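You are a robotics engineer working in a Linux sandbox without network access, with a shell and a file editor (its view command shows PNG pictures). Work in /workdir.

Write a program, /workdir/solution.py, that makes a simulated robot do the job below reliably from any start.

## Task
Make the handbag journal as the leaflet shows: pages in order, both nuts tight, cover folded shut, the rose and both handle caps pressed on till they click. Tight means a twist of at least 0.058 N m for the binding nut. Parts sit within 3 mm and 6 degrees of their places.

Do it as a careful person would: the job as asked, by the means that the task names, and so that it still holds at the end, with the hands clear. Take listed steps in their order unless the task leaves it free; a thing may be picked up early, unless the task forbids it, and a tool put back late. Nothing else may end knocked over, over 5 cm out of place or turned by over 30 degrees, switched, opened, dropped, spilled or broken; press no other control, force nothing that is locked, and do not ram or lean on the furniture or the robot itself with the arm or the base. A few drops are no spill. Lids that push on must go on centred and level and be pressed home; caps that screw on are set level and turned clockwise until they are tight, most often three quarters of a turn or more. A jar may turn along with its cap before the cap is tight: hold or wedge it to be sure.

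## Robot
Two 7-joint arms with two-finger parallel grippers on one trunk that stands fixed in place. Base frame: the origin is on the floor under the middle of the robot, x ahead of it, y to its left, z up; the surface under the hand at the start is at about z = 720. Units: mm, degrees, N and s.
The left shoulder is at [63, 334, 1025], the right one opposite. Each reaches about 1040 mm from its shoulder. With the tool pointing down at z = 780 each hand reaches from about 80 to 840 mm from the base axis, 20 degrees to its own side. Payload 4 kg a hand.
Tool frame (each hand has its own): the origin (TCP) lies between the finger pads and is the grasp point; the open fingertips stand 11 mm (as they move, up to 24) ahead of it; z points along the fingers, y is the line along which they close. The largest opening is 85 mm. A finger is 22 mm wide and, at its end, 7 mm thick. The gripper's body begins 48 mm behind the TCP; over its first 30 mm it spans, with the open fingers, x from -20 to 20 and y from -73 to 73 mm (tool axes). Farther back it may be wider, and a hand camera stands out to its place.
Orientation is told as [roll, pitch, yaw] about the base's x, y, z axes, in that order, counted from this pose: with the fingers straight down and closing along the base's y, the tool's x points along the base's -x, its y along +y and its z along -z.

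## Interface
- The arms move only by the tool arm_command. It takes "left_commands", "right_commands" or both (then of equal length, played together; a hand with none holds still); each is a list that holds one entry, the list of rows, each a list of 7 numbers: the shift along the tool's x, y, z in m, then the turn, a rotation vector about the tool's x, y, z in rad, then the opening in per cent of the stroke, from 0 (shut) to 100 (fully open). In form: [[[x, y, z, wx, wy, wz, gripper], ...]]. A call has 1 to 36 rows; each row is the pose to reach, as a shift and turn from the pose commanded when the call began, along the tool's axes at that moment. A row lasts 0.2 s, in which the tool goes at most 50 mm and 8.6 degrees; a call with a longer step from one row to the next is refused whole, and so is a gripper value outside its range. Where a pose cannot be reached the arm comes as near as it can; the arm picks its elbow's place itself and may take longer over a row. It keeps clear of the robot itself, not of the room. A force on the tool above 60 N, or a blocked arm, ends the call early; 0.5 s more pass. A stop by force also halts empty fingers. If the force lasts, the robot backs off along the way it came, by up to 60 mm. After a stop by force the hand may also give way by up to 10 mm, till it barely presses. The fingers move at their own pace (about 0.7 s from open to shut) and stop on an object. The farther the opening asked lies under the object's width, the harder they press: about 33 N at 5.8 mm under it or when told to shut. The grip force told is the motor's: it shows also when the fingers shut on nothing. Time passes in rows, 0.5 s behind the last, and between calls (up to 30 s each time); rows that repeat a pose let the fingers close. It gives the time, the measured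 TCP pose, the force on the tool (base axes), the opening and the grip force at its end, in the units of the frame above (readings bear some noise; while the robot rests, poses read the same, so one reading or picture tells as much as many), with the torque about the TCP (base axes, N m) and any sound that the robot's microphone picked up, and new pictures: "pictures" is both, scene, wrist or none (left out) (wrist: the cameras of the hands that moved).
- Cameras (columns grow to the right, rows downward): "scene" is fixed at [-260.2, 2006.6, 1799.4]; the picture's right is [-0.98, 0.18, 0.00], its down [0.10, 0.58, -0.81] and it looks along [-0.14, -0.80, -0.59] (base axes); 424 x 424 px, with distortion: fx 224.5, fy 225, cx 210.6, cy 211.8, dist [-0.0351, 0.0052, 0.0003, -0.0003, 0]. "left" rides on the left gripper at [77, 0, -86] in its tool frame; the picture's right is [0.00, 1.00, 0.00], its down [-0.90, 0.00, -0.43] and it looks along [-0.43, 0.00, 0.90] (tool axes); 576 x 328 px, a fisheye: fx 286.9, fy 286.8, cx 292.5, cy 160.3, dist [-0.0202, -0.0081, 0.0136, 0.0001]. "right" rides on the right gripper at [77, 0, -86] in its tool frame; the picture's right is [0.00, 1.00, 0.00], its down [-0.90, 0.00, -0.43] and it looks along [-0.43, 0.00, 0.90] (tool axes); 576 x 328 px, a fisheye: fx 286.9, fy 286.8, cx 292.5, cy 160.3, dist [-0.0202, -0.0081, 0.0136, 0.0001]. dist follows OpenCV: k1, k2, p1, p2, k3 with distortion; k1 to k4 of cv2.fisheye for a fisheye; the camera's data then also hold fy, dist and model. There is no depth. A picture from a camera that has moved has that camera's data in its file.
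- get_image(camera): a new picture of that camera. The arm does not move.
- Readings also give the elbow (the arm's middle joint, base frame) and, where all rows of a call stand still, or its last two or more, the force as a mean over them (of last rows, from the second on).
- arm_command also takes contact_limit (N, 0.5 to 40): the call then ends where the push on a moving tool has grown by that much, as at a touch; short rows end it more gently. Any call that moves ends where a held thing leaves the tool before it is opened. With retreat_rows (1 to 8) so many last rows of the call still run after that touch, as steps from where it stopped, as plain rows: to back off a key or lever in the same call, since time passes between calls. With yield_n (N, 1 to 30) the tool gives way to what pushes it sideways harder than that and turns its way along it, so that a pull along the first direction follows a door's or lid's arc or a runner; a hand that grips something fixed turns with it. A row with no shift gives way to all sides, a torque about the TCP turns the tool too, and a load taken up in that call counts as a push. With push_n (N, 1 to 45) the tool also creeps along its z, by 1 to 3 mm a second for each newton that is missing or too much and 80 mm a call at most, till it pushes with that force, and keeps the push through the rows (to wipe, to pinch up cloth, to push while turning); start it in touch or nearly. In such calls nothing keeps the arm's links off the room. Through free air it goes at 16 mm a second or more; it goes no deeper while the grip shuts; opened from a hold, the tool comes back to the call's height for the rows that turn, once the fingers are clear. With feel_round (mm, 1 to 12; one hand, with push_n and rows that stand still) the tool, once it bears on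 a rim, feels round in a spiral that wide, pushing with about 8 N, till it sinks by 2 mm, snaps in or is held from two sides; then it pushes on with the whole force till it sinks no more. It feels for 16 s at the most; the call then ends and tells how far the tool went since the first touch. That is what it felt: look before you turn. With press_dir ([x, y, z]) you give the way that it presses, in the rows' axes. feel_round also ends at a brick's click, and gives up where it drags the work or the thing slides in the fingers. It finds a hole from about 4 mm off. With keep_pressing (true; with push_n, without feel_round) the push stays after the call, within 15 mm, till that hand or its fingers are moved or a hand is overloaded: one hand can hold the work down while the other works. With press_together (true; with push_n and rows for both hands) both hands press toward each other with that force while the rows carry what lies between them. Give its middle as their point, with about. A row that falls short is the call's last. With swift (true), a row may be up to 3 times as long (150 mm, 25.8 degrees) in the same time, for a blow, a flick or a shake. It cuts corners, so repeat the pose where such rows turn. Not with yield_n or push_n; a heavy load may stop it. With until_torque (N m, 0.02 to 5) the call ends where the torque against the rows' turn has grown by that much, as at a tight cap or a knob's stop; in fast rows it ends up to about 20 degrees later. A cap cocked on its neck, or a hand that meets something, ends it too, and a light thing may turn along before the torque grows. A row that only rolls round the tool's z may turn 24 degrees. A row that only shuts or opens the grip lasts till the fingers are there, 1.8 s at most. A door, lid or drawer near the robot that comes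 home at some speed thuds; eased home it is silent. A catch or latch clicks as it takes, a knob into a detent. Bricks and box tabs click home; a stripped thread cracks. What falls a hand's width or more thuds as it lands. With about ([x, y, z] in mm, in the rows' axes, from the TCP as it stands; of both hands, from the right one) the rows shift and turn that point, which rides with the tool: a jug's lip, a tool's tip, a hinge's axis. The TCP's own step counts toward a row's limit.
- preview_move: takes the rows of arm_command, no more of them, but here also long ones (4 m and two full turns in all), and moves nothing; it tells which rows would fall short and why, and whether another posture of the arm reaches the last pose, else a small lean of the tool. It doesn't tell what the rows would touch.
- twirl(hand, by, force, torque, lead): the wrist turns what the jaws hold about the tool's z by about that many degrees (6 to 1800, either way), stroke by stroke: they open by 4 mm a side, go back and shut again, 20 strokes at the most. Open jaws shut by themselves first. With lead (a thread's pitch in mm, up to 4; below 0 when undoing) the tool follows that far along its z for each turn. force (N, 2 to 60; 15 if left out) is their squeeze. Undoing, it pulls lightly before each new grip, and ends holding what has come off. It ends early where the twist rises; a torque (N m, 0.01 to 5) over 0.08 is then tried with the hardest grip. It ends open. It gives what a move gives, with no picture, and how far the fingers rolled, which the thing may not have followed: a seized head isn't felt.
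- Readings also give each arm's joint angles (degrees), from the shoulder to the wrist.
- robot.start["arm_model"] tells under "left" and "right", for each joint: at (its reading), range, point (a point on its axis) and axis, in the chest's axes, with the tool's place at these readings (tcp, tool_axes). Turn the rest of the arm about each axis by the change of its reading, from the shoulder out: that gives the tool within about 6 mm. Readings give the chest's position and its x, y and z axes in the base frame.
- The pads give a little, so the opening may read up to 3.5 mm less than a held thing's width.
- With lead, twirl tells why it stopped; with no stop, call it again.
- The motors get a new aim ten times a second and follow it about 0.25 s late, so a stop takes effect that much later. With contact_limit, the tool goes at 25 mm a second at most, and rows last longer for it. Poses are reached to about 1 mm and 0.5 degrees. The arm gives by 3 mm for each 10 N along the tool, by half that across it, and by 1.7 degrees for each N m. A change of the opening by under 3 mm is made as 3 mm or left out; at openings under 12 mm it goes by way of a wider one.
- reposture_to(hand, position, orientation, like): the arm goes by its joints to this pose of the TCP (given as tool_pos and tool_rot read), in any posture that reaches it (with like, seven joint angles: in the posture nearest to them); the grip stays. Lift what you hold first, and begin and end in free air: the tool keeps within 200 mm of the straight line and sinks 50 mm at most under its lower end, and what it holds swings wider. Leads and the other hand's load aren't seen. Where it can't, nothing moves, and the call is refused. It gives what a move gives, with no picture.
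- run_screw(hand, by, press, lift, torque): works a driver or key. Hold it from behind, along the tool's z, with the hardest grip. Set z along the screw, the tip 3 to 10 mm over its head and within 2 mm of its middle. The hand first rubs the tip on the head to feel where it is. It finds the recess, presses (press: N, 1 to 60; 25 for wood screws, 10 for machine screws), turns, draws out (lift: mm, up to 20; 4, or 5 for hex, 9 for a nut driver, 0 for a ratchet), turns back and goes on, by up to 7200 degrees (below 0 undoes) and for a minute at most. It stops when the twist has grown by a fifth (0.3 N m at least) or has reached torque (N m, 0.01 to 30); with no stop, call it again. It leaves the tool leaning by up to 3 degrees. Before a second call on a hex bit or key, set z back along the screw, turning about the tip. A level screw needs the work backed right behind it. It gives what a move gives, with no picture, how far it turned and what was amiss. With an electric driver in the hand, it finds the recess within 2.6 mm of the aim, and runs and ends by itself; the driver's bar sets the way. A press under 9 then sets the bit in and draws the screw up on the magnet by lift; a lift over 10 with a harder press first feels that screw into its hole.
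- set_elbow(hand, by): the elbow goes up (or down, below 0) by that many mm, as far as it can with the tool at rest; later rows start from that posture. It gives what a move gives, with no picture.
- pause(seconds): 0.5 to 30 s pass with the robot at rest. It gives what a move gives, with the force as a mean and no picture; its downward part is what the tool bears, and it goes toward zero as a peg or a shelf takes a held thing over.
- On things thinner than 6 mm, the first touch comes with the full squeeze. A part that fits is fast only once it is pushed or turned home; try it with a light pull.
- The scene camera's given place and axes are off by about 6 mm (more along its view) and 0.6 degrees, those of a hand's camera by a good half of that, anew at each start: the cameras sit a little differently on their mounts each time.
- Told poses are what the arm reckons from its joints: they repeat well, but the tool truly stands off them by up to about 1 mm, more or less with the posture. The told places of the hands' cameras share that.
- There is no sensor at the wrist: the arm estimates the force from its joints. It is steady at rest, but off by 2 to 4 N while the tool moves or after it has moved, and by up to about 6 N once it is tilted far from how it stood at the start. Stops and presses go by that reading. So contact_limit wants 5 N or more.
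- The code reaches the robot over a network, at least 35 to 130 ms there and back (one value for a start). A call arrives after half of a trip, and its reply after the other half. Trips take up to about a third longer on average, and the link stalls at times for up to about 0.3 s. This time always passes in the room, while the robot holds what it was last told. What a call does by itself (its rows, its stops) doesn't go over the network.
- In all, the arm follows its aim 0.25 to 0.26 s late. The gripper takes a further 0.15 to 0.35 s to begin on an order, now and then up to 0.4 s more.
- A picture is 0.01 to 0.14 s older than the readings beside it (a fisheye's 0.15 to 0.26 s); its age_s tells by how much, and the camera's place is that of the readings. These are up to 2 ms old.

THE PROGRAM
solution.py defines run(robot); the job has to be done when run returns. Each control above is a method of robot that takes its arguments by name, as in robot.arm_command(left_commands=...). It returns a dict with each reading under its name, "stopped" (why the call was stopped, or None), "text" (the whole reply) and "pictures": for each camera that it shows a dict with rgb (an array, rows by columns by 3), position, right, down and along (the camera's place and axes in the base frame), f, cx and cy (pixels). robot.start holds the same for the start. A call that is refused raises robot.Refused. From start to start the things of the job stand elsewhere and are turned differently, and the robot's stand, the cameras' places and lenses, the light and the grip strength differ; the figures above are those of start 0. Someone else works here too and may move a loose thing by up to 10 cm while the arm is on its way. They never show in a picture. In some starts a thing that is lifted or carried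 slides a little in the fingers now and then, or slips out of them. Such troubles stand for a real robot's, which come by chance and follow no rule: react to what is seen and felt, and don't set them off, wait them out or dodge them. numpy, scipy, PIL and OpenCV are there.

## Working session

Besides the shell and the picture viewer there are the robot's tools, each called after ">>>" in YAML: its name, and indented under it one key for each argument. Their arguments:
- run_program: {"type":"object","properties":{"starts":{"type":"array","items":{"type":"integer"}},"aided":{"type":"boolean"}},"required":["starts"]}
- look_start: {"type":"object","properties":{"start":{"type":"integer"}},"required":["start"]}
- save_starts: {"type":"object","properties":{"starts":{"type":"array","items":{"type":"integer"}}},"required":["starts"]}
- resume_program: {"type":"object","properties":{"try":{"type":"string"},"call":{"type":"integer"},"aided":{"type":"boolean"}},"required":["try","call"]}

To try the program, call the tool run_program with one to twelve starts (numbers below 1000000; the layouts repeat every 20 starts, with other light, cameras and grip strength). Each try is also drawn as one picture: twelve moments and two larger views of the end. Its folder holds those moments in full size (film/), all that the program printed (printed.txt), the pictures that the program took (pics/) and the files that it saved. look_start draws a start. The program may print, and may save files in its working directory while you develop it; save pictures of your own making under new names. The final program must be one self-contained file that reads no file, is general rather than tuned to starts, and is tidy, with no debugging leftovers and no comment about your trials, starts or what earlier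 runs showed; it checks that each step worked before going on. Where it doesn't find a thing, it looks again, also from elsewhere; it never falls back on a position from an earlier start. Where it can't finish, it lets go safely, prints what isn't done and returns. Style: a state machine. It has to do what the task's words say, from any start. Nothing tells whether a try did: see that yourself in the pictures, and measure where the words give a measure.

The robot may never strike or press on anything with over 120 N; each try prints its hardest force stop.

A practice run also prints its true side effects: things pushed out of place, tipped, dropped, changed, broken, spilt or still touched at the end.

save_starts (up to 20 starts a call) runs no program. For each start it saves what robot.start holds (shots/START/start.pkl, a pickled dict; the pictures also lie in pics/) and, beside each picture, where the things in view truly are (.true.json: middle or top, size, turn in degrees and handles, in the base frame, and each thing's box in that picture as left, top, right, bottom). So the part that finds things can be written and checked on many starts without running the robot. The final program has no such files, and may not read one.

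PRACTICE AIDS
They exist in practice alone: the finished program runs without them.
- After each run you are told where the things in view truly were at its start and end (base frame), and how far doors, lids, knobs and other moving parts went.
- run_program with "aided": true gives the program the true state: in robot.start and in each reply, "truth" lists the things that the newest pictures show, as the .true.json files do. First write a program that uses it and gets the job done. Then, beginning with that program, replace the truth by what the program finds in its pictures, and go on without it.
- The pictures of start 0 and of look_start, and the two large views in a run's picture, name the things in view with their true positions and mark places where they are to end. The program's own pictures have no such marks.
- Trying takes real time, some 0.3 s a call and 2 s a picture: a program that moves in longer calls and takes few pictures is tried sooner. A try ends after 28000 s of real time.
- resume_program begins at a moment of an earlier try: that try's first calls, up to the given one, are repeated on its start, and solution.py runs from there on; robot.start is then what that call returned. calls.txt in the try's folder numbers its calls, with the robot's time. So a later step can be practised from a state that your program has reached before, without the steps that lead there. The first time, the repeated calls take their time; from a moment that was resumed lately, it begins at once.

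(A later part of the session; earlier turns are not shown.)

```bash
cd /workdir && cat src/f_arm.py src/g_bench.py
```

```text
# ---------------------------------------------------------------- the arms

class Trouble(Exception):
    """A step did not go as it should; back names an earlier state that has to be done again."""

    def __init__(self, message, back=None):
        super().__init__(message)
        self.back = back


TRAVEL_Z = 815.0
STROKE = 85.0
ALL_YAWS = np.arange(0, 360, 15.0)
HAND_HULL = np.array([(102, y, z) for y in (-25, 25) for z in (-70, -110)]
                     + [(x, y, -48) for x in (-20, 20) for y in (-73, 73)]
                     + [55 * toward(angle) + UP * z for angle in ALL_YAWS for z in (-130, -310)])


class Arm:
    """One arm: its measured pose, the pose last commanded, its camera and what it holds."""

    def __init__(self, robot, name):
        self.robot, self.name = robot, name
        self.side = 1 if name == "left" else -1
        self.shoulder = (np.array(robot.start["chest position"])
                         + robot.start["arm_model"][name]["point"][1])
        self.correction = np.zeros(7)
        self.bias = np.eye(4)    # turns a true pose into the one that this arm measures
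        self.fence = np.inf      # x of the leaflet's foot
        self.held = None         # a held thing's pose in the tool frame
        self.origin = None       # the tool pose in which it was picked up
        self.pressing = False    # the fingers hold the cover down
        self.clicked = False
        self.opening = STROKE
        self.adopt(robot.start)

    def read(self, reply):
        self.reply = reply
        angles = Rotation.from_euler("xyz", reply[self.name + "_tool_rot"], degrees=True)
        self.pose = pose(reply[self.name + "_tool_pos"], angles.as_matrix() @ TOOL_DOWN)
        self.width = reply[self.name + "_width"]
        self.joints = reply[self.name + "_joint angles"]
        self.clicked |= any(sound in reply.get("text", "").partition("heard:")[2] for sound in ("snap", "click"))

    def adopt(self, reply):
        """Takes the measured pose as the commanded one, after a call that found its own way."""
        self.read(reply)
        self.aim = self.pose
        wound = self.bearing(self.pose) - 180 - self.side * self.joints[6]
        self.yaw = wound + wrap(yaw_and_lean(self.pose)[0] - wound)

    def view(self):
        return View(self.reply["pictures"][self.name], self.pose, self.width, self.correction)

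    def load(self):
        """Where the held thing is."""
        return self.pose @ self.held

    def putting(self, place):
        """The tool pose that brings the held thing to a place."""
        return place @ inverse(self.held)

    # -- which poses suit the arm

    def bearing(self, target):
        """The direction of the forearm as the leant tool sees it; the last joint turns from there."""
        reach = apply(target, (0, 0, -310)) - self.shoulder
        bend = np.arccos(np.clip((norm(reach) ** 2 + 314 ** 2 - 421 ** 2) / (628 * norm(reach)), -1, 1))
        slope = min(bend - np.arcsin(unit(reach)[2]), 1.2)
        forearm = toward(heading(reach)) * np.cos(slope) - UP * np.sin(slope)
        return heading(turn(-yaw_and_lean(target)[1]) @ forearm)

    def strain(self, target):
        """By how many mm the wrist would be outside its comfortable distance from the shoulder."""
        distance = norm(apply(target, (0, 0, -310)) - self.shoulder)
        return max(0.0, distance - 712, 275 - distance)

    def awkward(self, target):
        """A cost for strain, for a wrist near its stop and for a hand near the leaflet."""
        x, _, z = apply(target, HAND_HULL).T
        room = abs(wrap(yaw_and_lean(target)[0] - self.bearing(target)))
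        return self.strain(target) + 2 * max(0, 30 - room) + max(0, (x - 0.36 * (z - TABLE_Z)).max() - self.fence)

    def effort(self, target):
        return self.awkward(target) + norm(yaw_and_lean(target)[1]) / 4 + abs(self.winding(target) - self.yaw) / 40

    def eased(self, target, point):
        """The pose, leant about a point as little as brings it into comfortable reach."""
        axis = unit(np.cross(UP, point - self.shoulder))
        for angle in sorted(range(-45, 46, 2), key=abs):
            if self.strain(target) == 0:
                break
            leant = pose(point, turn(axis * angle)) @ moved(target, -point)
            if self.strain(leant) == 0:
                return leant
        return target

    def winding(self, *targets):
        """The yaw of the first target, in the turn that leaves the wrist most room for them all."""
        yaws = np.unwrap([yaw_and_lean(target)[0] for target in targets], period=360)
        offsets = np.unwrap([yaw - self.bearing(target) for yaw, target in zip(yaws, targets)], period=360)
        middle = (offsets.min() + offsets.max()) / 2
        return yaws[0] + wrap(middle + 180) - 180 - middle

    # -- moves

    def play(self, rows, loaded=False, **options):
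        """Runs rows (pose, yaw in full turns); gives why they stopped early, or None.

        loaded says that the tool presses on something and so stands off its commanded pose.
        """
        while rows:
            batch, rows = rows[:36], rows[36:]
            steps = [inverse(self.aim) @ row for row, _ in batch]
            commands = [[*map(float, s[:3, 3] / 1000), *map(float, np.radians(rotvec_of(s))),
                         self.opening / STROKE * 100] for s in steps]
            extra = {k: v for k, v in options.items() if not (rows and k == "pictures")}
            reply = self.robot.arm_command(**{self.name + "_commands": [commands]}, **extra)
            self.read(reply)
            self.aim, self.yaw = batch[-1]
            stopped = reply["stopped"] or ("out of reach" if "out of reach" in reply["text"] else None)
            distance, angle = gap(self.aim, self.pose)
            if stopped or not loaded and (distance > 2 or angle > 1):
                self.adopt(reply)
            if stopped:
                return stopped
        return None

    def move(self, *targets, opening=None, step=45.0, yaw=None, rest=0, **options):
        """Goes through the targets in straight lines; yaw names the last one's yaw in full turns."""
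        if opening is not None:
            self.opening = float(np.clip(opening, 0, STROKE))
        rows = []
        position, (_, lean), angle = self.aim[:3, 3], yaw_and_lean(self.aim), self.yaw
        for target in targets:
            new_angle, new_lean = yaw_and_lean(target)
            near = angle if yaw is None or target is not targets[-1] else yaw
            new_angle = near + wrap(new_angle - near)
            count = int(np.ceil(max(norm(target[:3, 3] - position) / step, 1,
                                    np.hypot(new_angle - angle, 1.3 * norm(new_lean - lean)) / 7.5)))
            for k in np.arange(1, count + 1) / count:
                row_angle = angle + k * (new_angle - angle)
                rows.append((pose(position + k * (target[:3, 3] - position),
                                  tool(row_angle, lean + k * (new_lean - lean))), row_angle))
            position, lean, angle = target[:3, 3], new_lean, new_angle
        return self.play(rows + (rows[-1:] or [(self.aim, self.yaw)]) * rest, **options)

    def go(self, *targets, **options):
        """A move that must get there."""
        stopped = self.move(*targets, **options)
        if stopped:
            raise Trouble(f"the {self.name} arm stopped: {stopped}")

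    def roll(self, by, **options):
        """Turns the upright tool about its axis in the fastest rows; clockwise is below 0."""
        angles = np.linspace(0, by, int(np.ceil(abs(by) / 23.5)) + 1)[1:]
        return self.play([(self.aim @ flat((0, 0, 0), -angle), self.yaw + angle) for angle in angles], **options)

    def settle(self, target, **options):
        """Goes to a pose, so that the next move takes out what the motors leave over."""
        self.go(target, rest=1, **options)
        self.aim = self.pose

    def travel(self, target, *later, height=TRAVEL_Z, opening=None, **options):
        """Goes up, across and down to a pose, with the wrist turned to suit the later poses too."""
        height = max(height, min(self.aim[2, 3], target[2, 3]))
        if self.aim[2, 3] < height - 1:
            self.go(at_height(self.aim, height), step=20)
        self.pressing = False
        above = at_height(target, max(height, target[2, 3]))
        low = target[2, 3] < height
        self.go(above, yaw=self.winding(target, *later), opening=opening, step=45 if self.held is None else 25,
                **({} if low else options))
        if low:
            self.go(target, step=20, **options)

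    def shoot(self, target=None, *later, **options):
        """A picture from a pose, taken once the arm has come to rest."""
        if target is None:
            self.go(rest=1, pictures="wrist")
        else:
            self.travel(target, *later, rest=3, pictures="wrist", **options)
        return self.view()

    def look(self, point, height, yaws=ALL_YAWS, aside=0.2):
        """A picture of a point from a height over it, with the camera aside by a share of that height."""
        poses = [self.eased(pose(point + UP * (height - 86) + toward(yaw) * (77 - aside * height), tool(yaw)), point)
                 for yaw in yaws]
        return self.shoot(min(poses, key=self.effort), opening=STROKE if self.held is None else None)

    def grip(self, opening):
        self.move(opening=opening, rest=1, loaded=True)

    def touch(self, *targets):
        """Moves gently down through some poses; tells whether something was met on the way."""
        stopped = self.move(*targets, step=2.0, contact_limit=6.0)
        if stopped and "force" not in stopped and "blocked" not in stopped:
            raise Trouble(f"the {self.name} arm stopped: {stopped}")
        short = self.pose[2, 3] > targets[-1][2, 3] + 1.8
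        if short:
            self.adopt(self.reply)
        return short or stopped is not None

    def push(self, force, rows=10, **options):
        """Presses straight down with a force."""
        self.move(rest=rows, push_n=force, press_dir=[float(c) for c in -self.aim[2, :3]], **options)
        self.adopt(self.reply)

    def press_home(self, forces):
        """Presses harder and harder till it clicks, and eases off."""
        for force in forces:
            if not self.clicked:
                self.push(force)
        self.push(3, rows=5)

    def pick(self, thing, grasp, width, squeeze, clear, slack):
        """Takes a thing of a width from a height clear over its grasp; the floor may be slack higher than thought."""
        advance = finger_reach(width) - finger_reach(self.opening)
        self.settle(raised(grasp, clear + 3), step=20)
        if self.touch(raised(grasp, clear), grasp):
            if self.pose[2, 3] > grasp[2, 3] + slack:
                raise Trouble("the fingers met something before they were round the part")
            self.go(raised(self.aim, advance + 0.8))
        self.grip(squeeze)
        if not width - 3.5 < self.width < width + 2 or self.width < squeeze + 0.5:
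            raise Trouble("the fingers did not close on the part")
        self.held, self.origin = inverse(self.pose) @ thing, self.pose

    def release(self, by=10.0, rise=45.0):
        self.held = None
        self.grip(self.width + by)
        self.go(raised(self.aim, rise), step=12)

    def withdraw(self):
        """After trouble: puts back what is still held, and lifts the hand clear."""
        self.adopt(self.reply)
        if self.held is not None and self.width > self.opening + 0.5:
            self.travel(raised(self.origin, 12), height=max(self.aim[2, 3] + 10, 800))
            self.touch(self.origin)
        if self.held is not None or self.aim[2, 3] < TRAVEL_Z and not self.pressing:
            self.release(6)

    def park(self):
        if self.side * self.aim[1, 3] < 480 or self.aim[2, 3] < 880:
            yaw = np.clip(self.yaw, -280, -80)
            self.travel(pose((400, 520 * self.side, 900), tool(yaw)), height=860, opening=STROKE)

    def straighten(self):
        """Brings the arm into its usual posture, with the elbow over the line to the hand."""
        if self.joints[1] < 0 or abs(self.joints[2]) > 100:
            target = pose((450, self.pose[1, 3], max(1000, self.pose[2, 3] - 50)), tool(-90))
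            azimuth = heading(target[:3, 3] - self.shoulder)
            self.adopt(self.robot.reposture_to(
                hand=self.name, position=[float(c) for c in target[:3, 3]], orientation=[0, 0, -90],
                like=[-self.side * azimuth, 35, 0, 95, 0, 50, self.side * (azimuth - 90)]))

# ---------------------------------------------------------------- finding and handling things

class State(Enum):
    SURVEY = "finding the cover and the pressing block"
    SEAT_COVER = "laying the cover on the block"
    CALIBRATE = "measuring the cameras against the cover"
    STACK_PAGES = "stacking the pages"
    SET_NUTS = "setting the nuts on their posts"
    TIGHTEN_NUTS = "tightening the nuts"
    MAKE_ROOM = "making room to fold"
    FOLD_FRONT = "folding the front panel"
    FOLD_FLAP = "folding the flap"
    PRESS_ROSE = "pressing the rose on"
    LAY_HANDLE = "laying the handle on its pins"
    PRESS_CAPS = "pressing the caps on"
    CHECK = "checking the finished journal"
    DONE = "done"


ACROSS = (165.0, 180.0, 195.0)      # yaws at which the picture's long side lies along the bench
FLAP_V = 32.0                       # where along its width the flap is folded and held


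class Bench:
    """What is known of the things on the bench, and the skills to find, take and press them."""

    def __init__(self, robot):
        self.robot = robot
        self.left, self.right = Arm(robot, "left"), Arm(robot, "right")
        self.block = self.cover = self.handle = self.handle_view = None
        self.calibrated = self.folded = False
        self.unpressed = False      # a part sits on its post but has not clicked yet
        self.pages = {}
        self.leads = {NUT: [], ROSE: [], CAP: []}

    def use(self, arm):
        """Gets the other arm out of the way, unless it is holding the cover down."""
        other = self.right if arm is self.left else self.left
        if not other.pressing:
            other.park()
        return arm

    def on_cover(self, arm, point, yaw=0.0):
        """A pose in the cover's frame, as an arm measures it."""
        return arm.bias @ self.cover @ flat(point, yaw)

    def seat(self):
        return self.block @ flat((SEAT_ON_BLOCK, 0, CARD))

    def sweep(self, side, near=None):
        """Points from over which the whole bench is seen: those nearest a point, or on one side, first."""
        points = [self.block[:3, 3] + (x, side * y, BOARD_Z - BLOCK_Z) for y in (320, 30, -240) for x in (-140, 20)]
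        return points if near is None else sorted(points, key=lambda point: norm(point - near))

    # -- the cover

    def find_cover(self):
        """Looks for the open cover, at its last place first."""
< truncated lines 315-404 >
...le
        arm.pick(handle, raised(handle @ hold, -doubt), 2 * BEAD_RADIUS, 0, clear=16 + 2 * doubt, slack=5 + 2 * doubt)

    def crowding(self, handle, height):
        """Whether the handle lies on the cover's seat, or higher than a height where the flap is hooked."""
        u, v, z = apply(inverse(self.seat()) @ handle, BEADS[:, 0]).T
        return ((u > -165) & (u < 200) & (abs(v) < 78) | (u > -225) & (abs(v - FLAP_V) < 28) & (z > height)).any()

    def clear_handle(self, height):
        """Moves the handle away from the block if it is in the way; tells whether it was."""
        self.find_handle()
        if not self.crowding(self.handle, height):
            return False
        place = at_height(levelled(self.handle), BOARD_Z + BEAD_RADIUS)
        while self.crowding(moved(place, 12 * self.block[:3, 0]), -np.inf):
            place = moved(place, -5 * self.block[:3, 0])
        arm = self.right
        self.take_handle(place)
        arm.travel(arm.putting(at_height(place, BLOCK_Z + BEAD_RADIUS + 4)), height=790)
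        arm.touch(arm.putting(at_height(place, BLOCK_Z + BEAD_RADIUS)))
        arm.release()
        self.handle = place
        return True

    # -- nuts, rose and caps

    def arm_for(self, kind):
        return self.use(self.right if kind is CAP else self.left)

    def loose(self, point, view=None):
        """Whether a loose part may lie at a point: not on the leaflet, nor at or behind a post or an eyelet."""
        fittings = apply(self.cover, POST_POINTS if self.folded else [*POST_POINTS, *EYELETS])
        if view is not None:
            fittings = view.on_plane(view.pixel(fittings), point)
        return point[0] < self.block[0, 3] + 135 and np.linalg.norm((fittings - point)[:, :2], axis=1).min() > 9

    def note_leads(self, view, kind):
        leads = []
        for clue, spot in spot_parts(view, kind):
            if self.loose(spot[:3, 3], view):
                shape = locate([view], raised(spot, -kind.height / 2), kind.shape, 3)[1]
                leads.append((min(clue, 0.7) + shape - 0.4 * under_cover(self.cover, spot[:3, 3]), spot))
        self.leads[kind] = distinct(self.leads[kind] + leads, 12)

    def inspect(self, arm, kind, lead):
        """Looks closely at a lead from two sides; gives the part's pose and the pictures, or None."""
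        views = [arm.look(lead[:3, 3], 150)]
        spots = [spot[:3, 3] for _, spot in spot_parts(views[0], kind) if norm((spot - lead)[:2, 3]) < 14]
        if not spots:
            self.note_leads(views[0], kind)
            return None
        views.append(arm.look(spots[0], 135, arm.yaw + vec(-120, -90, 90, 120), aside=0.5))
        part, score = fit_part(views, kind, spots[0])
        if tilt_of(part) > 10 and score > 0.2:
            first = arm.yaw
            views += [arm.look(kind.middle(part), 125, [first + by], aside=0.6) for by in (-120, 120)]
            part, score = fit_part(views, kind, spots[0])
        if min(locate([view], part, kind.shape, 0.5)[1] for view in views[:2]) < 0.15:
            self.note_leads(views[-1], kind)
            return None
        return (part, views) if score > 0.33 and self.loose(part[:3, 3]) else None

    def find_part(self, kind):
        """Follows up the leads for a kind of part, sweeping the bench for more; the find stays the first lead."""
        arm, refuted = self.arm_for(kind), []
        last = self.leads[kind][0][1][:3, 3] if self.leads[kind] else None
        for count, point in enumerate([None, *self.sweep(arm.side, last)]):
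            if point is not None:
                self.note_leads(arm.look(point, 230, ACROSS), kind)
            while self.leads[kind] and self.leads[kind][0][0] > (1.05, 1.05, 1.05, 0.95, 0.95, 0.95, 0.3)[count]:
                lead = self.leads[kind].pop(0)[1]
                if len(refuted) > 15 or any(norm((lead - other)[:2, 3]) < 8 for other in refuted):
                    continue
                found = self.inspect(arm, kind, lead)
                if found:
                    self.leads[kind].insert(0, (2.0, pose(kind.middle(found[0]))))
                    return found
                refuted.append(lead)
        raise Trouble(f"no loose {kind.name} was found")

    def take_part(self, arm, kind, part, views, grasp, *later):
        """Looks once more from just over a grasp, and takes the part."""
        view = arm.shoot(raised(grasp, 32), *later, opening=2 * kind.radius + 16)
        seen, score = locate([view], part, kind.shape, 3, 0.25)
        if score < 0.27:
            raise Trouble(f"the {kind.name} is not where it was")
        if gap(seen, part)[0] < 1.2:
            seen, _ = fit_edges([view, *views], seen, kind.shape, (3, 3, 2, 0, 0, 0), (0.8,))
        arm.pick(seen, moved(grasp, (seen - part)[:3, 3]), 2 * kind.radius, kind.squeeze,
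                 clear=kind.height + 2, slack=3 if tilt_of(part) < 10 else 7)

    def restage(self, kind, part, views):
        """Sets a part down on a free spot nearby, turned as far toward upright as one grasp allows."""
        arm, tilt = self.arm_for(kind), tilt_of(part)
        middle, floor = kind.middle(part), kind.lowest(part)
        grid, busy = clutter(views[0], floor)
        options = []
        for direction in [heading(part[:3, 2])] if 10 < tilt < 170 else ALL_YAWS:
            for camera, lean in ((camera, lean) for camera in (180, 0) for lean in (-20, -10, 0, 10, 20, 26)):
                tip = vec(*middle[:2], floor + 1 + 11 * np.sin(np.radians(abs(lean)))) - toward(direction) * lean / 10
                grasp = (pose(tip, tool(direction + camera, toward(direction + 90) * lean))
                         @ pose(-UP * finger_reach(2 * kind.radius)))
                by = min(tilt, lean + (42 if camera else 10))
                cost = arm.awkward(grasp) + self.fouling(grid, busy, kind.radius, grasp) + abs(lean - tilt / 4) / 4
                options.append((cost + 30 * (33 < tilt - by < 100), grasp, toward(direction + 90) * -by))
        _, grasp, righting = min(options, key=lambda option: option[0])
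        stance = turn(righting) @ part[:3, :3]
        u, v, _ = np.moveaxis(apply(inverse(self.seat()), grid), -1, 0)
        cost = (ndimage.maximum_filter(blur(busy, 4), 35) + np.linalg.norm(grid - middle, axis=2) / 300
                + ((u > -230) & (u < 230) & (abs(v) < 105)) - np.linalg.norm(grid - arm.shoulder, axis=2).clip(0, 440) / 150)
        spot = grid[np.unravel_index(cost.argmin(), cost.shape)]
        places = [pose(spot, turn(UP * yaw) @ stance) for yaw in ALL_YAWS]
        hold = inverse(part) @ grasp
        place = min(places, key=lambda place: arm.awkward(place @ hold) + self.cramped(arm, place, hold))
        place = raised(place, TABLE_Z - 1 - kind.lowest(place))
        self.take_part(arm, kind, part, views, grasp)
        arm.travel(arm.putting(raised(place, 20)), height=795)
        arm.touch(arm.putting(place))
        self.leads[kind][0] = (2.0, pose(kind.middle(arm.load())))
        arm.release(14)

    @staticmethod
    def cramped(arm, place, hold):
        """A cost for a wrist close to the shoulder, and for a part that could not be taken again in the same way."""
        wrist = apply(place @ hold, (0, 0, -310))
        again = pose(place[:3, 3], turn(swing(UP, place[:3, 2]) / 4) @ TOOL_DOWN)
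        return max(0, 430 - norm(wrist - arm.shoulder)) / 5 + (tilt_of(place) > 40) * arm.strain(again)

    @staticmethod
    def fouling(grid, busy, radius, grasp):
        """A cost for whatever shows where the fingers would come down beside a thing of a radius."""
        centre = apply(grasp, UP * finger_reach(2 * radius))
        along, across, _ = np.moveaxis(abs((grid - centre) @ turn(UP * heading(grasp[:3, 1]))), -1, 0)
        under = (across < 13) & (along > radius + 4) & (along < radius + 19)
        return 150 * busy[under].sum() / (under.sum() + 1)

    def holds(self, kind, seats):
        """The ways (cost, pose, hold) to hold a part at some seats, each a pose, a pitch and an offset."""
        arm = self.right if kind is CAP else self.left
        return [(arm.awkward(seat @ kind.hold(pitch, offset)) + abs(pitch) / 2, seat, kind.hold(pitch, offset))
                for seat, pitch, offset in seats]

    def fetch(self, kind, seats):
        """Takes a loose part for the most convenient of some seats, and gives that seat's pose."""
        for _ in range(5):
            part, views = self.find_part(kind)
            if tilt_of(part) < 10:
                break
            self.restage(kind, part, views)
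        else:
            raise Trouble(f"the {kind.name} would not stand upright")
        arm = self.arm_for(kind)
        grid, busy = clutter(views[0], part[2, 3] + 3)
        turns = [flat(part[:3, 3], yaw) for yaw in ALL_YAWS]
        fouling = [self.fouling(grid, busy, kind.radius, turned @ kind.hold(0, 0)) for turned in turns]
        options = [(cost + foul + arm.awkward(turned @ hold)
                    + abs(arm.winding(turned @ hold) - arm.winding(seat @ hold)) / 60, turned, hold, seat)
                   for cost, seat, hold in self.holds(kind, seats) for turned, foul in zip(turns, fouling)]
        _, part, hold, seat = min(options, key=lambda option: option[0])
        self.take_part(arm, kind, part, views, part @ hold)
        return seat

    def bring(self, arm, kind, seat, top, height):
        """Carries the held part over a post whose top is at a height, and sets it on; gives its foot's height."""
        place = inverse(arm.bias @ self.cover) @ seat
        over = arm.putting(at_height(seat, self.cover[2, 3] + top + 35))
        view = arm.shoot(over, height=height)
        part = fit_held(view, kind, arm.load())
        if part is None or abs(np.dot((part - arm.load())[:3, 3], arm.pose[:3, 0])) > 1.5:
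            raise Trouble(f"the {kind.name} has slid in the fingers")
        arm.held = inverse(arm.pose) @ part
        if not self.track(arm, view):
            self.look_at_cover(arm, place[:3, 3], 170, arm.yaw + vec(-30, 0, 30))
            arm.travel(over, height=height)
        base = arm.bias @ self.cover @ at_height(place, 0)
        arm.settle(arm.putting(raised(base, top + 5)), step=15)
        arm.touch(*(arm.putting(raised(base, height)) for height in (top + 2, place[2, 3] - 0.5)))
        if top - 2 < self.foot(arm) < top + 2:
            arm.push(9, feel_round=2.5)
            arm.push(3)
        if self.foot(arm) > top - 2:
            raise Trouble(f"the {kind.name} did not go on its post")

    def foot(self, arm):
        """The held part's height over the back panel."""
        return apply(inverse(arm.bias @ self.cover) @ arm.load(), (0, 0, 0))[2]

    def press_on(self, kind, seats, top, height):
        """Sets a part on its post and presses till it clicks: in the fingers first, then from on top."""
        arm = self.arm_for(kind)
        arm.clicked = False
        if not self.unpressed:
            self.bring(arm, kind, self.fetch(kind, seats), top, height)
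            self.unpressed = True
            self.leads[kind].pop(0)
            arm.press_home((12, 19, 25))
            arm.release(6, rise=kind.height + 12)
        if not arm.clicked:
            _, seat, hold = min(self.holds(kind, seats), key=lambda option: option[0])
            tips = raised(seat @ hold, (finger_reach(0) - apply(inverse(hold), UP * kind.height)[2]) / -hold[2, 2])
            arm.travel(raised(tips, 14), height=height, opening=0)
            arm.settle(raised(tips, 10))
            arm.touch(raised(tips, 8), raised(tips, -6))
            self.unpressed = arm.pose[2, 3] > tips[2, 3] - 1
            if self.unpressed:
                arm.press_home((22, 30, 38, 45))
            arm.go(raised(arm.aim, 25), step=10)
        if not arm.clicked:
            raise Trouble(f"the {kind.name} did not click")
        self.unpressed = False

    # -- holding and folding the cover

    def finger(self, arm, u, v, z, width=0.0, outer=True, lean=49):
        """The leant hand whose lower finger has its tip's inner or outer corner at a point of the cover."""
        return (self.on_cover(arm, (u, v, z)) @ pose((0, 0, 0), tool(90, (0, arm.side * lean, 0)))
                @ pose((0, arm.side * (width / 2 + 4 * outer), -finger_reach(width))))

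    def corner(self, arm):
        """Where on the cover the shut fingers' lower corner is."""
        return apply(inverse(arm.bias @ self.cover) @ arm.pose, (0, -4 * arm.side, finger_reach(0)))

    def hold_down(self, u, v):
        """Holds the open cover on the block with the right hand's shut fingers."""
        arm = self.right
        arm.travel(self.finger(arm, u, v, 12), height=790, opening=0)
        if not arm.touch(self.finger(arm, u, v, -4)) or abs(self.corner(arm)[2]) > 3:
            raise Trouble("the fingers did not come down on the cover")
        arm.go(raised(arm.aim, -2.5), loaded=True)
        arm.pressing = True

    def lead_panel(self, arm, v, width, path):
        """Leads a panel along a path: the angles of its strip and of itself, and the finger's place on it."""
        strip = SPINE_WIDTH if arm.side > 0 else STRIP_WIDTH
        points = [vec(SPINE_HINGE, -CARD / 2, 0) + strip * toward(first) + run * toward(second)
                  + CARD / 2 * toward(second - 90) for first, second, run in path]
        arm.go(*(self.finger(arm, arm.side * u, v, z, width, outer=second > 130)
                 for (u, z, _), (_, second, _) in zip(points, path)), step=8, opening=width, loaded=True)

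    def hook_panel(self, arm, v, width, end):
        """Gets the lower finger under the end of a panel that overhangs the block."""
        def at(depth, z):
            return self.finger(arm, end - arm.side * depth, v, z, width, outer=False)

        arm.travel(at(-9, 20), opening=width)
        arm.settle(at(-9, -2.6), step=6)
        arm.go(at(3, -2.8), at(6, -2.3), at(9, 0), at(12, 4), step=2.5)

    def close_panel(self, arm, v, width, last, u, shut):
        """Shuts the fingers over a panel and presses it down till its eyelet is over the clasp post.

        The strip leans in too far as it is led, so the panel is drawn back while it rests on the post's tip.
        """
        for opening in np.linspace(width, 0, int(width / 25) + 2)[1:]:
            self.lead_panel(arm, v, opening, [last])
        arm.go(self.finger(arm, u, v, shut + 10), step=3)
        for drag in (5, 3, -10, 8, None):
            if not arm.touch(self.finger(arm, self.corner(arm)[0], v, shut - 5)):
                raise Trouble("the panel did not come along")
            if self.corner(arm)[2] < shut:
                arm.go(raised(arm.aim, -2), loaded=True)
                arm.pressing = True
                return
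            if drag:
                arm.go(raised(arm.aim, -1), moved(arm.aim, arm.side * drag * self.cover[:3, 0] - UP),
                       step=1, loaded=True)
                arm.adopt(arm.reply)
        raise Trouble("the eyelet did not go over the clasp post")
```

```bash
cd /workdir && sed -n 1,420p src/h_job.py
```

```text
# ---------------------------------------------------------------- the job

FRONT_RISE = ((5, 5, 86), (10, 10, 82), (20, 20, 74), (30, 30, 70), (45, 45, 67), (60, 60, 64), (75, 75, 61),
              (90, 90, 58), (95, 100, 54), (98, 110, 48), (101, 120, 38))
FRONT_OVER = ((101, 130, 32), (101, 140, 28), (101, 150, 26))
FLAP_PATH = ((8, 9, 42), (16, 18, 39), (28, 31, 36), (42, 46, 33), (56, 62, 31), (70, 77, 30), (84, 92, 29),
             (95, 107, 27), (97, 120, 25), (97, 135, 24), (97, 150, 22))
STROKE_TURN, STROKES, TIGHT = 260.0, 6, 0.11
MOST_VISITS = 14


class Job(Bench):
    """One method for each state. It does one piece of work, checks it, and gives the next state."""

    def __init__(self, robot):
        super().__init__(robot)
        self.first_views = [self.left.view(), self.right.view()]
        self.missing_pages = list(PAGE_ORDER)
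        self.bare_posts, self.loose_nuts, self.bare_pins = [0, 1], {}, [1, 0]

    def survey(self):
        cover, score = max(map(spot_cover, self.first_views), key=lambda find: find[1])
        if self.cover is None and score > 0.38:
            self.cover = cover
        self.right.straighten()
        self.right.park()
        self.left.straighten()
        self.find_block(self.find_cover())
        return State.SEAT_COVER

    def seat_cover(self):
        self.find_cover()
        offset = inverse(self.seat()) @ self.cover
        if abs(offset[0, 3]) < 15 and abs(offset[1, 3]) < 7 and abs(yaw_of(offset)) < 5 and tilt_of(offset) < 2:
            self.cover = at_height(levelled(self.cover), BLOCK_Z + CARD)
            return State.CALIBRATE
        if self.clear_handle(np.inf):
            return State.SEAT_COVER
        arm = self.use(self.left)
        hold = pose(CLASP_POST + UP * (12 + finger_reach(5)), tool(0))
        by = 90 - yaw_of(self.cover) % 360
        midway = flat(self.seat()[:3, 3] - (35, 0, 0), yaw_of(self.cover) + by / 2)
        view = arm.shoot(raised(self.cover @ hold, 45), midway @ hold, self.seat() @ hold, opening=26)
        self.cover = fit_cover([view], self.cover, ANY_WAY)
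        if self.cover is None:
            raise Trouble("the cover is not where it was")
        arm.pick(self.cover, self.cover @ hold, 5, 0, clear=28, slack=3)
        arm.go(arm.putting(at_height(self.cover, 765)), step=8)
        arm.go(*(arm.putting(at_height(place, 765)) for place in (midway, self.seat())), step=20)
        arm.go(arm.putting(raised(self.seat(), 15)), step=8, rest=3, pictures="wrist")
        held = fit_cover([arm.view()], arm.load(), ANY_WAY)
        if held is not None:
            arm.held = inverse(arm.pose) @ held
        arm.settle(arm.putting(raised(self.seat(), 8)), step=8)
        arm.touch(arm.putting(raised(self.seat(), -14)))
        self.cover = self.seat()
        arm.release(14)
        return State.SEAT_COVER

    def calibrate(self):
        if not self.calibrated:
            covers = [self.calibrate_arm(self.use(arm)) for arm in (self.right, self.left)]
            self.cover, self.right.bias = covers[1], covers[0] @ inverse(covers[1])
            self.calibrated = True
            self.find_block(self.find_cover())
            return State.SEAT_COVER
        self.cover = at_height(self.cover, self.cover_z)
        return State.STACK_PAGES

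    def calibrate_arm(self, arm):
        """Feels for the cover's height, then finds the camera's errors from six pictures; gives the cover's pose."""
        centre = apply(self.cover, (10, 0, 0))
        views = [arm.shoot(arm.eased(pose(centre + shift, tool(yaw)), centre), opening=STROKE) for shift, yaw in
                 (((0, 0, 170), -90), ((0, 70, 85), -90), ((0, -70, 85), -120), ((0, 0, 85), -180),
                  ((0, 0, 85), -260), ((-30, 30, 75), -240))]
        feeler = arm.eased(pose(centre + UP * finger_reach(0), tool(-180)), centre)
        shut = arm.shoot(raised(feeler, 12), height=800, opening=0)
        if not arm.touch(raised(feeler, -10)):
            raise Trouble("the cover was not felt", State.SEAT_COVER)
        self.cover_z = apply(arm.pose, [(x, y, finger_reach(0)) for x in (-9, 9) for y in (-4, 4)])[:, 2].min()
        arm.go(raised(arm.aim, 50), step=15)
        found = calibrate(views, shut, at_height(self.cover, self.cover_z), arm.correction)
        if found is None:
            raise Trouble("the cover's print was not found in all pictures", State.SEAT_COVER)
        arm.correction = found[0]
        return levelled(found[1])

    def stack_pages(self):
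        if not self.missing_pages:
            return State.SET_NUTS
        arm, name = self.use(self.left), self.missing_pages[0]
        if name not in self.pages:
            self.find_pages(self.missing_pages)
        page = self.pages.pop(name)
        level = PAGE_THICK * (len(PAGE_ORDER) - len(self.missing_pages) + 1)
        seat = self.on_cover(arm, (PAGE_SEAT, 0, level))
        hold = min((pose((0, 40 * end, finger_reach(PAGE_WIDTH) - 5), tool(90 * end)) for end in (1, -1)),
                   key=lambda hold: arm.awkward(page @ hold) + arm.awkward(seat @ hold))
        view = arm.shoot(raised(page @ hold, 40), seat @ hold, height=800, opening=PAGE_WIDTH + 12)
        page = fit_page(view, page, (30, 30, 8, 1, 1, 30))
        if page is None:
            raise Trouble(f"the {name} page is not where it was")
        page = levelled(page) if tilt_of(page) < 2.5 else page
        arm.pick(page, page @ hold, PAGE_WIDTH, PAGE_WIDTH - 2, clear=9, slack=4)
        over = BINDING_HEIGHT + PAGE_THICK - level
        view = arm.shoot(arm.putting(raised(seat, over + 8)), height=800)
        page = fit_page(view, arm.load(), (10, 10, 2, 2, 2, 5))
        if page is None:
            raise Trouble(f"the {name} page has slid in the fingers")
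        arm.held = inverse(arm.pose) @ page
        if not self.track(arm, view):
            raise Trouble("the cover is not where it was", State.SEAT_COVER)
        seat = self.on_cover(arm, (PAGE_SEAT, 0, level))
        arm.settle(arm.putting(raised(seat, over + 4)))
        arm.touch(*(arm.putting(raised(seat, height)) for height in (over + 1.5, 3)))
        if arm.load()[2, 3] > seat[2, 3] + 7:
            raise Trouble(f"the {name} page did not go over the posts")
        arm.release(rise=30)
        page = fit_page(arm.shoot(), seat, (5, 5, 5, 1, 1, 5), reach=2)
        if page is None or gap(page, seat)[0] > 2.5:
            raise Trouble(f"the {name} page does not lie on the stack")
        self.missing_pages.pop(0)
        return State.STACK_PAGES

    def nut_height(self, post):
        """The height of the nut on a binding post, or None if there is none."""
        arm = self.left
        view = self.look_at_cover(arm, BINDING_POSTS[post] + UP * NUT_LOOSE, 130, (-120, -90, -60), 0.6)
        return height_on_post(view, NUT, self.on_cover(arm, BINDING_POSTS[post])[:3, 3], np.arange(12, 25, 0.25))

    def set_nuts(self):
        if not self.bare_posts:
            return State.TIGHTEN_NUTS
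        arm, post = self.left, self.bare_posts[0]
        self.right.park()
        seats = [(self.on_cover(arm, BINDING_POSTS[post] + UP * NUT_LOOSE, yaw), pitch, 0)
                 for yaw in (150, 180, 210) for pitch in range(-18, 19, 6)]
        self.bring(arm, NUT, self.fetch(NUT, seats), BINDING_HEIGHT, 800)
        arm.release(rise=30)
        self.leads[NUT].pop(0)
        height = self.nut_height(post)
        if height is None or height > NUT_LOOSE + 2:
            raise Trouble("the nut does not sit on its post")
        self.loose_nuts[self.bare_posts.pop(0)] = 0
        return State.SET_NUTS

    def tighten_nuts(self):
        if not self.loose_nuts:
            return State.MAKE_ROOM
        arm, post = self.left, min(self.loose_nuts)
        if not self.right.pressing:
            self.hold_down(-68, 0)
        height = self.nut_height(post)
        if height is None:
            del self.loose_nuts[post]
            self.bare_posts.append(post)
            raise Trouble("a nut has come off its post", State.SET_NUTS)

        def grasp():
            foot = NUT_LOOSE - self.loose_nuts[post] * STROKE_TURN / 360 * NUT_PITCH
            upright = self.on_cover(arm, BINDING_POSTS[post] + UP * foot) @ NUT.hold(0, 0)
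            return pose(upright[:3, 3], tool(arm.bearing(upright) - 180 + STROKE_TURN / 2))

        arm.travel(raised(grasp(), 12), height=800, opening=22)
        arm.settle(grasp(), step=6)
        while self.loose_nuts[post] < STROKES:
            arm.grip(NUT.squeeze)
            if arm.width < NUT.squeeze + 0.5:
                raise Trouble("the fingers did not close on the nut")
            arm.go(raised(arm.aim, -1), loaded=True)
            stopped = arm.roll(-STROKE_TURN, loaded=True)
            self.loose_nuts[post] += 1
            arm.grip(22)
            if stopped or arm.roll(STROKE_TURN):
                raise Trouble("the wrist was stopped while it turned the nut")
            arm.settle(grasp())
        stops = 0
        for _ in range(4):
            arm.adopt(self.robot.twirl(hand=arm.name, by=720, force=15, lead=NUT_PITCH, torque=TIGHT))
            stops += "twist" in (arm.reply["stopped"] or "")
            if stops == 2:
                break
        arm.release(4, rise=30)
        height = self.nut_height(post)
        if stops < 2 or height is None or height > NUT_TIGHT + 1.5:
            raise Trouble("the nut is not tight on the pages")
        del self.loose_nuts[post]
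        return State.TIGHTEN_NUTS

    def make_room(self):
        """Sees to it that nothing is in the way of the folding fingers, and that the rose is ready to be taken."""
        self.right.park()
        part, views = self.find_part(ROSE)
        u, v, _ = apply(inverse(self.cover), part[:3, 3])
        if tilt_of(part) > 10 or u < 220 and abs(v) < 30 or under_cover(self.cover, part[:3, 3], 12):
            self.restage(ROSE, part, views)
            return State.MAKE_ROOM
        return State.MAKE_ROOM if self.clear_handle(2 - BEAD_RADIUS) else State.FOLD_FRONT

    def fold_front(self):
        self.right.park()
        arm = self.left
        if not self.folded:
            self.look_at_cover(arm, (0, 0, 0), 170, (-120, -90))
        arm.travel(self.finger(arm, 190, 0, 40, STROKE, outer=False))
        self.hold_down(-44, 25)
        self.folded = True
        self.hook_panel(arm, 0, STROKE, 175)
        self.lead_panel(arm, 0, STROKE, FRONT_RISE)
        self.hold_down(-75, 25)
        self.lead_panel(arm, 0, STROKE, FRONT_OVER)
        self.close_panel(arm, 0, STROKE, (101, 148, 26), 26, 26.5)
        return State.FOLD_FLAP

    def fold_flap(self):
        arm = self.right
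        self.hook_panel(arm, FLAP_V, 56, -137)
        self.lead_panel(arm, FLAP_V, 56, FLAP_PATH)
        self.close_panel(arm, FLAP_V, 56, (97, 148, 22), -29.5, 29.5)
        u, _, z = self.corner(arm)
        arm.go(self.finger(arm, u, FLAP_V, z - 2, lean=60), loaded=True)
        self.left.go(moved(self.left.aim, 25 * self.cover[:3, 0] + 25 * UP), step=5)
        self.left.pressing = False
        return State.PRESS_ROSE

    def press_rose(self):
        arm = self.left
        seats = [(self.on_cover(arm, CLASP_POST + UP * ROSE_HOME, 180), pitch, 0) for pitch in (0, -6, -12, -18)]
        self.press_on(ROSE, seats, CLASP_HEIGHT, 820)
        arm.park()
        self.right.go(moved(self.right.aim, 20 * UP - 25 * self.cover[:3, 0]), step=5)
        self.right.pressing = False
        return State.LAY_HANDLE

    def bag_view(self):
        """A picture of the folded bag and its handle from above, with the bag's pose brought up to date."""
        return self.look_at_cover(self.use(self.right), HANDLE_SEAT[:3, 3], 175, [-90], aside=0.1)

    def lay_handle(self):
        arm = self.right
        self.bag_view()
        seat = arm.bias @ self.cover @ HANDLE_SEAT
        self.find_handle()
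        self.take_handle(seat)
        view = arm.shoot(arm.putting(raised(seat, PIN_HEIGHT + 8)), height=800)
        handle = fit_handle([view], arm.load(), (5, 5, 2, 4, 4, 3))
        if handle is None:
            raise Trouble("the handle has slid in the fingers")
        arm.held = inverse(arm.pose) @ handle
        arm.settle(arm.putting(raised(seat, PIN_HEIGHT + 4)))
        arm.touch(*(arm.putting(raised(seat, height)) for height in (PIN_HEIGHT + 1.5, 1.5)))
        arm.release()
        self.handle = seat
        view = self.bag_view()
        seat = arm.bias @ self.cover @ HANDLE_SEAT
        handle = fit_handle([view], seat)
        if handle is None or max(map(norm, apply(handle, HANDLE_ENDS) - apply(seat, HANDLE_ENDS))) > 3.5:
            raise Trouble("the handle's eyelets are not down on both pins")
        return State.PRESS_CAPS

    def press_caps(self):
        if not self.bare_pins:
            return State.CHECK
        arm, pin = self.right, EAR_PINS[self.bare_pins[0]]
        outward = np.sign(pin[1]) * 105
        seats = [(self.on_cover(arm, pin + UP * CAP_HOME, outward + 90 - 90 * way), way * pitch,
                  way * min(4, 4 - pitch / 4)) for way in (1, -1) for pitch in range(-12, 19, 6)]
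        self.press_on(CAP, seats, PIN_HEIGHT, 805)
        self.bare_pins.pop(0)
        return State.PRESS_CAPS

    def check(self):
        """Looks whether the rose and the caps are still on their posts."""
        arm = self.right
        view = self.look_at_cover(arm, HANDLE_SEAT[:3, 3] + UP * 20, 170, [-90], aside=0.5)
        for kind, post, home in ((ROSE, CLASP_POST, ROSE_HOME), *((CAP, pin, CAP_HOME) for pin in EAR_PINS)):
            height_on_post(view, kind, self.on_cover(arm, post)[:3, 3], home + np.arange(-3, 4, 0.25))
        return State.DONE

    def recover(self, everything=False):
        """Puts back what is held and lifts the hands clear; a hand that holds the cover down stays, till the end."""
        for arm in (self.left, self.right):
            arm.pressing &= not everything
            try:
                if not arm.pressing:
                    arm.withdraw()
            except (Trouble, self.robot.Refused):
                arm.held = None
                arm.grip(arm.width + 10)


def run(robot):
    job, state, visits = Job(robot), State.SURVEY, Counter()
    while state is not State.DONE and visits[state] < MOST_VISITS:
        visits[state] += 1
        try:
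            state = getattr(job, state.name.lower())()
        except (Trouble, robot.Refused, ValueError, cv2.error) as trouble:
            print(f"Trouble while {state.value}: {trouble}")
            job.recover()
            state = getattr(trouble, "back", None) or state
    job.recover(everything=True)
    job.left.park()
    job.right.park()
    if state is State.DONE:
        print("The journal is finished.")
    else:
        print("Not done:", ", ".join(later.value for later in list(State)[list(State).index(state):-1]))
```

```bash
cd /workdir && sed -n 55,155p src/g_bench.py; cat src/d_cover.py
```

```text
    # -- the cover

    def find_cover(self):
        """Looks for the open cover, at its last place first."""
        arm = self.use(self.left)
        points = [vec(x, y, BLOCK_Z) for x in (560, 400) for y in (100, 350, -150)]
        if self.cover is not None:
            points.insert(0, apply(self.cover, (20, 0, 0)))
        for point in points:
            view = arm.look(point, 265, ACROSS)
            cover, score = spot_cover(view)
            if score > 0.38:
                cover = fit_cover([view], cover, ANY_WAY)
                if cover is not None:
                    self.cover = cover
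                    return view
        raise Trouble("the cover was not found")

    def find_block(self, view):
        """Looks again from over where the block seems to be, till it is in the middle of the picture."""
        for point in (vec(*self.cover[:2, 3], BLOCK_Z) + (0, y, 0) for y in (-200, 200, 0)):
            for _ in range(3):
                block, score = spot_block(view, self.cover)
                if score < 0.3:
                    break
                if abs(block[1, 3] - view.position[1]) < 45 and score > 0.38:
                    self.block = block
                    self.left.fence = self.right.fence = block[0, 3] + 125
                    return
                view = self.left.look(block[:3, 3], 265, ACROSS)
            view = self.left.look(point, 265, ACROSS)
        raise Trouble("the pressing block was not found")

    def track(self, arm, view):
        """Brings the cover's pose up to date from a close picture; tells whether that showed it."""
        guess = arm.bias @ self.cover
        cover = fit_bag(view, guess) if self.folded else fit_cover([view], guess, ON_LEVEL)
        if cover is not None:
            self.cover = inverse(arm.bias) @ cover
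        return cover is not None

    def look_at_cover(self, arm, point, height, yaws, aside=0.2):
        """A picture of a point of the cover, with its pose brought up to date; tries from two heights."""
        for rise in (0, 45):
            view = arm.look(self.on_cover(arm, point)[:3, 3], height + rise, yaws, aside)
            if self.track(arm, view):
                return view
        raise Trouble("the cover is not where it was", None if self.folded else State.SEAT_COVER)

    # -- pages and handle

    def find_pages(self, names):
        arm, finds = self.use(self.left), []
        row = [self.block[:3, 3] + (-165, y, 0) for y in (95, -95)]
        for point in row + self.sweep(1):
            finds += [find for find in spot_pages(arm.look(point, 250, ACROSS))
                      if gap(find[1], self.on_cover(arm, (PAGE_SEAT, 0, 0)))[0] > 25]
            finds = distinct(finds, 25)
            if len(finds) >= len(names):
                self.pages = name_pages(finds, names)
                return
        raise Trouble("not all pages were found")

    def find_handle(self):
        arm = self.use(self.right)
        points = [self.block[:3, 3] + (20, y, 0) for y in (-300, -150)] + self.sweep(-1)
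        if self.handle is not None:
            points.insert(0, apply(self.handle, HANDLE_MIDDLE))
        for point in points:
            view = self.handle_view = arm.look(point, 240, ACROSS)
            handle, score = spot_handle(view, lambda grid: under_cover(self.cover, grid) & (not self.folded))
            self.handle = fit_handle([view], handle) if score > 0.4 else None
            if self.handle is not None:
                return
        raise Trouble("the handle was not found")

    def take_handle(self, place):
        """Takes the handle near the apex of its arc, where the fingers have room and a place for it is in reach."""
        arm, doubt = self.right, 0 if self.calibrated else 9
        grid, busy = clutter(self.handle_view, BLOCK_Z)
        options = []
        for run in BEAD_PITCH * np.arange(-5, 6):
            bead, along = bead_at(run)
            sunk = np.clip((BLOCK_Z + 2.5 - apply(self.handle, bead)[2]) / 2, 0, 1)
            for yaw in (0, 180):
                hold = pose(bead + UP * (finger_reach(2 * BEAD_RADIUS) - 5), tool(heading(along) + yaw))
                cost = arm.awkward(self.handle @ hold) + arm.awkward(place @ hold) + abs(run) / 5
                options.append((cost + sunk * self.fouling(grid, busy, BEAD_RADIUS, self.handle @ hold), hold))
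        _, hold = min(options, key=lambda option: option[0])
        view = arm.shoot(raised(self.handle @ hold, 45), place @ hold, opening=28 + doubt)
        handle = fit_handle([view, self.handle_view] if self.calibrated else [view], self.handle)
        if handle is None:
            raise Trouble("the handle is not where it was")
        self.handle = handle
        arm.pick(handle, raised(handle @ hold, -doubt), 2 * BEAD_RADIUS, 0, clear=16 + 2 * doubt, slack=5 + 2 * doubt)

    def crowding(self, handle, height):
        """Whether the handle lies on the cover's seat, or higher than a height where the flap is hooked."""
        u, v, z = apply(inverse(self.seat()) @ handle, BEADS[:, 0]).T
        return ((u > -165) & (u < 200) & (abs(v) < 78) | (u > -225) & (abs(v - FLAP_V) < 28) & (z > height)).any()

# ---------------------------------------------------------------- finding the cover

def cover_print(points):
    """How red the cover's inside is at points of its frame."""
    x, y = points[..., 0], points[..., 1]
    result = np.full(x.shape, -0.3, np.float32)
    for x0, x1, (ring_x, ring_y) in PRINT_PANELS:
        i, j = np.round((x - ring_x) / PRINT_PITCH), np.round((y - ring_y) / PRINT_PITCH)
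        offset = (x - ring_x - i * PRINT_PITCH) + 1j * (y - ring_y - j * PRINT_PITCH)
        radius, angle = abs(offset), np.angle(offset, deg=True)

        def dots(count, distance, size, phase=0.0):
            return abs(radius * np.exp(1j * np.radians(wrap(angle - phase, 360 / count))) - distance) < size

        ring = (radius < 3.8) | dots(16, 13.3, 1.7)
        daisy = (radius < 6) | dots(8, 7, 2.4) | dots(8, 11.3, 1.6, 22.5)
        result[(x >= x0) & (x < x1) & np.where((i + j) % 2 == 0, ring, daisy)] = 0.7
    for eyelet in (FRONT_EYELET, FLAP_EYELET):
        result[np.hypot(x - eyelet, y) < 8.2] = 0.15
    return result


PRINT_STEP = 0.5
PRINT_GRID = plane_grid(-160, 198, -100, 100, PRINT_STEP)
PRINT = blur(cover_print(PRINT_GRID), 1.4)
PRINT_AREA = ndimage.binary_erosion(inside(COVER_OUTLINE, PRINT_GRID), iterations=2)


def pattern(red, seen):
    """The print's pattern in an image of 2 mm cells, evened out for light and shade."""
    marks = detail(red, seen, 0.6, 5)
    return marks / np.sqrt(blur(marks ** 2, 10) + 0.008 ** 2)


def spot_cover(view):
    """The cover's rough pose anywhere in a picture, and how well it matches."""
    cells = plane_grid(-190, 190, -190, 190, PRINT_STEP)
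    area = inside(COVER_OUTLINE, cells[::4, ::4])
    template = pattern(blur(cover_print(cells), 3)[::4, ::4], area) / np.float32(area.sum())
    grid, colours, seen = view.overhead(BLOCK_Z, 2.0)
    return best_match(pattern(redness(colours), seen), grid, template, np.arange(0, 360, 2.0))


def under_cover(cover, points, margin=3.0):
    outline = np.c_[COVER_OUTLINE + margin * np.sign(COVER_OUTLINE), np.zeros(len(COVER_OUTLINE))]
    return inside(apply(cover, outline)[:, :2], points)


def spot_block(view, cover):
    """The pose of the pressing block's top, x along it, from the wooden rim that shows beside the cover."""
    outside = (abs(plane_grid(-150, 150, -150, 150, 1.5)[..., :2]) - np.array(BLOCK_SIZE) / 2).max(-1)
    rim = np.float32(-outside * np.exp(-outside ** 2 / 12))
    grid, colours, seen = view.overhead(BLOCK_Z, 1.5)
    hidden = under_cover(cover, grid)
    wood = np.clip(detail(warmth(colours), seen & ~hidden, 0.5, 5) / 0.05, -1, 1)
    return best_match(wood, grid, rim / abs(rim).sum(), np.arange(78, 102.1, 0.75), 0.85 * hidden)


def print_marks(view, cover, reach, span=(-137, 175)):
    """Patches of the print that a picture shows: their places on the cover and their pixels."""
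    colours, seen = view.sample(apply(cover, PRINT_GRID))
    red = blur(redness(colours), 1.0)
    half, far = 20, int(reach / PRINT_STEP)
    places, found = [], []
    for i in range(70, red.shape[0] - 65, 24):
        for j in range(68, red.shape[1] - 65, 24):
            patch = np.s_[i - half:i + half + 1, j - half:j + half + 1]
            place = PRINT_GRID[i, j]
            if not (span[0] <= place[0] <= span[1] and PRINT_AREA[patch].all() and seen[patch].all()):
                continue
            window = red[i - half - far:i + half + far + 1, j - half - far:j + half + far + 1]
            score = cv2.matchTemplate(window, PRINT[patch], cv2.TM_CCOEFF_NORMED)
            a, b = np.unravel_index(score.argmax(), score.shape)
            if score[a, b] > 0.72 and 0 < a < 2 * far and 0 < b < 2 * far:
                shift = vec(a + vertex(*score[a - 1:a + 2, b]) - far,
                            b + vertex(*score[a, b - 1:b + 2]) - far, 0)
                places.append(place)
                found.append(place + shift * PRINT_STEP)
    if not places:
        return np.zeros((0, 3)), np.zeros((0, 2))
    return np.array(places), view.pixel(apply(cover, found))


def fit_cover(views, cover, sigma=NEAR_LEVEL, reaches=(10, 2.5)):
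    """The cover's pose from its print, or None where too little of it is found near the guess."""
    for reach in reaches:
        marks = [(view, *print_marks(view, cover, reach)) for view in views]
        if len(mark_errors(marks, cover)) < 24:
            return None
        cover = adjust(cover, lambda guess: mark_errors(marks, guess), sigma)
    good = np.linalg.norm(mark_errors(marks, cover).reshape(-1, 2), axis=1) < 1.6
    return cover if good.sum() >= 12 and good.mean() > 0.5 else None


SEAM = vec(11, 0, 4)


def seam_column(view):
    """The pixel column of the dark seam between the shut fingers' pads."""
    points = apply(view.hand, SEAM + plane_grid(-10, 10, -11, 11, 0.1)[..., ::-1])
    light = ndimage.gaussian_filter1d(view.sample(points)[0].sum((0, 2)), 7)
    cell = 30 + np.argmax(np.minimum(light[:-60], light[60:]) - light[30:-30])
    return view.pixel(points[100, cell])[0]


def calibrate(views, shut, cover, correction):
    """The camera mount's error, from pictures of the cover at a known height and one of the shut fingers."""
    sigma = vec(4, 4, 5, 0.6, 0.6, 0.6, 0.3, 30, 30, 30, 0.2, 0.2)
    start, seam = cover, seam_column(shut)
    x = np.concatenate([correction, np.zeros(5)])

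    def cover_at(x):
        return pose(start[:3, 3] + [x[7], x[8], 0], turn([x[10], x[11], x[9]]) @ start[:3, :3])

    for reach in (12, 2.5):
        marks = [(view, *print_marks(view, cover_at(x), reach, (-100, 130))) for view in views]

        def errors(x):
            for view in views:
                view.correct(x[:7])
            return mark_errors(marks, cover_at(x))

        def residuals(x):
            e = errors(x) / 0.5
            shut.correct(x[:7])
            aside = shut.pixel(apply(shut.hand, SEAM))[0] - seam
            return np.concatenate([0.3 * e / (1 + e * e / 4) ** 0.25, x / sigma, [aside / 0.1]])

        if min(len(places) for _, places, _ in marks) < 10:
            return None
        x = least_squares(residuals, x, method="lm", max_nfev=400).x
        error = np.median(abs(errors(x)))
    return (x[:7], cover_at(x)) if error < 0.6 else None
```

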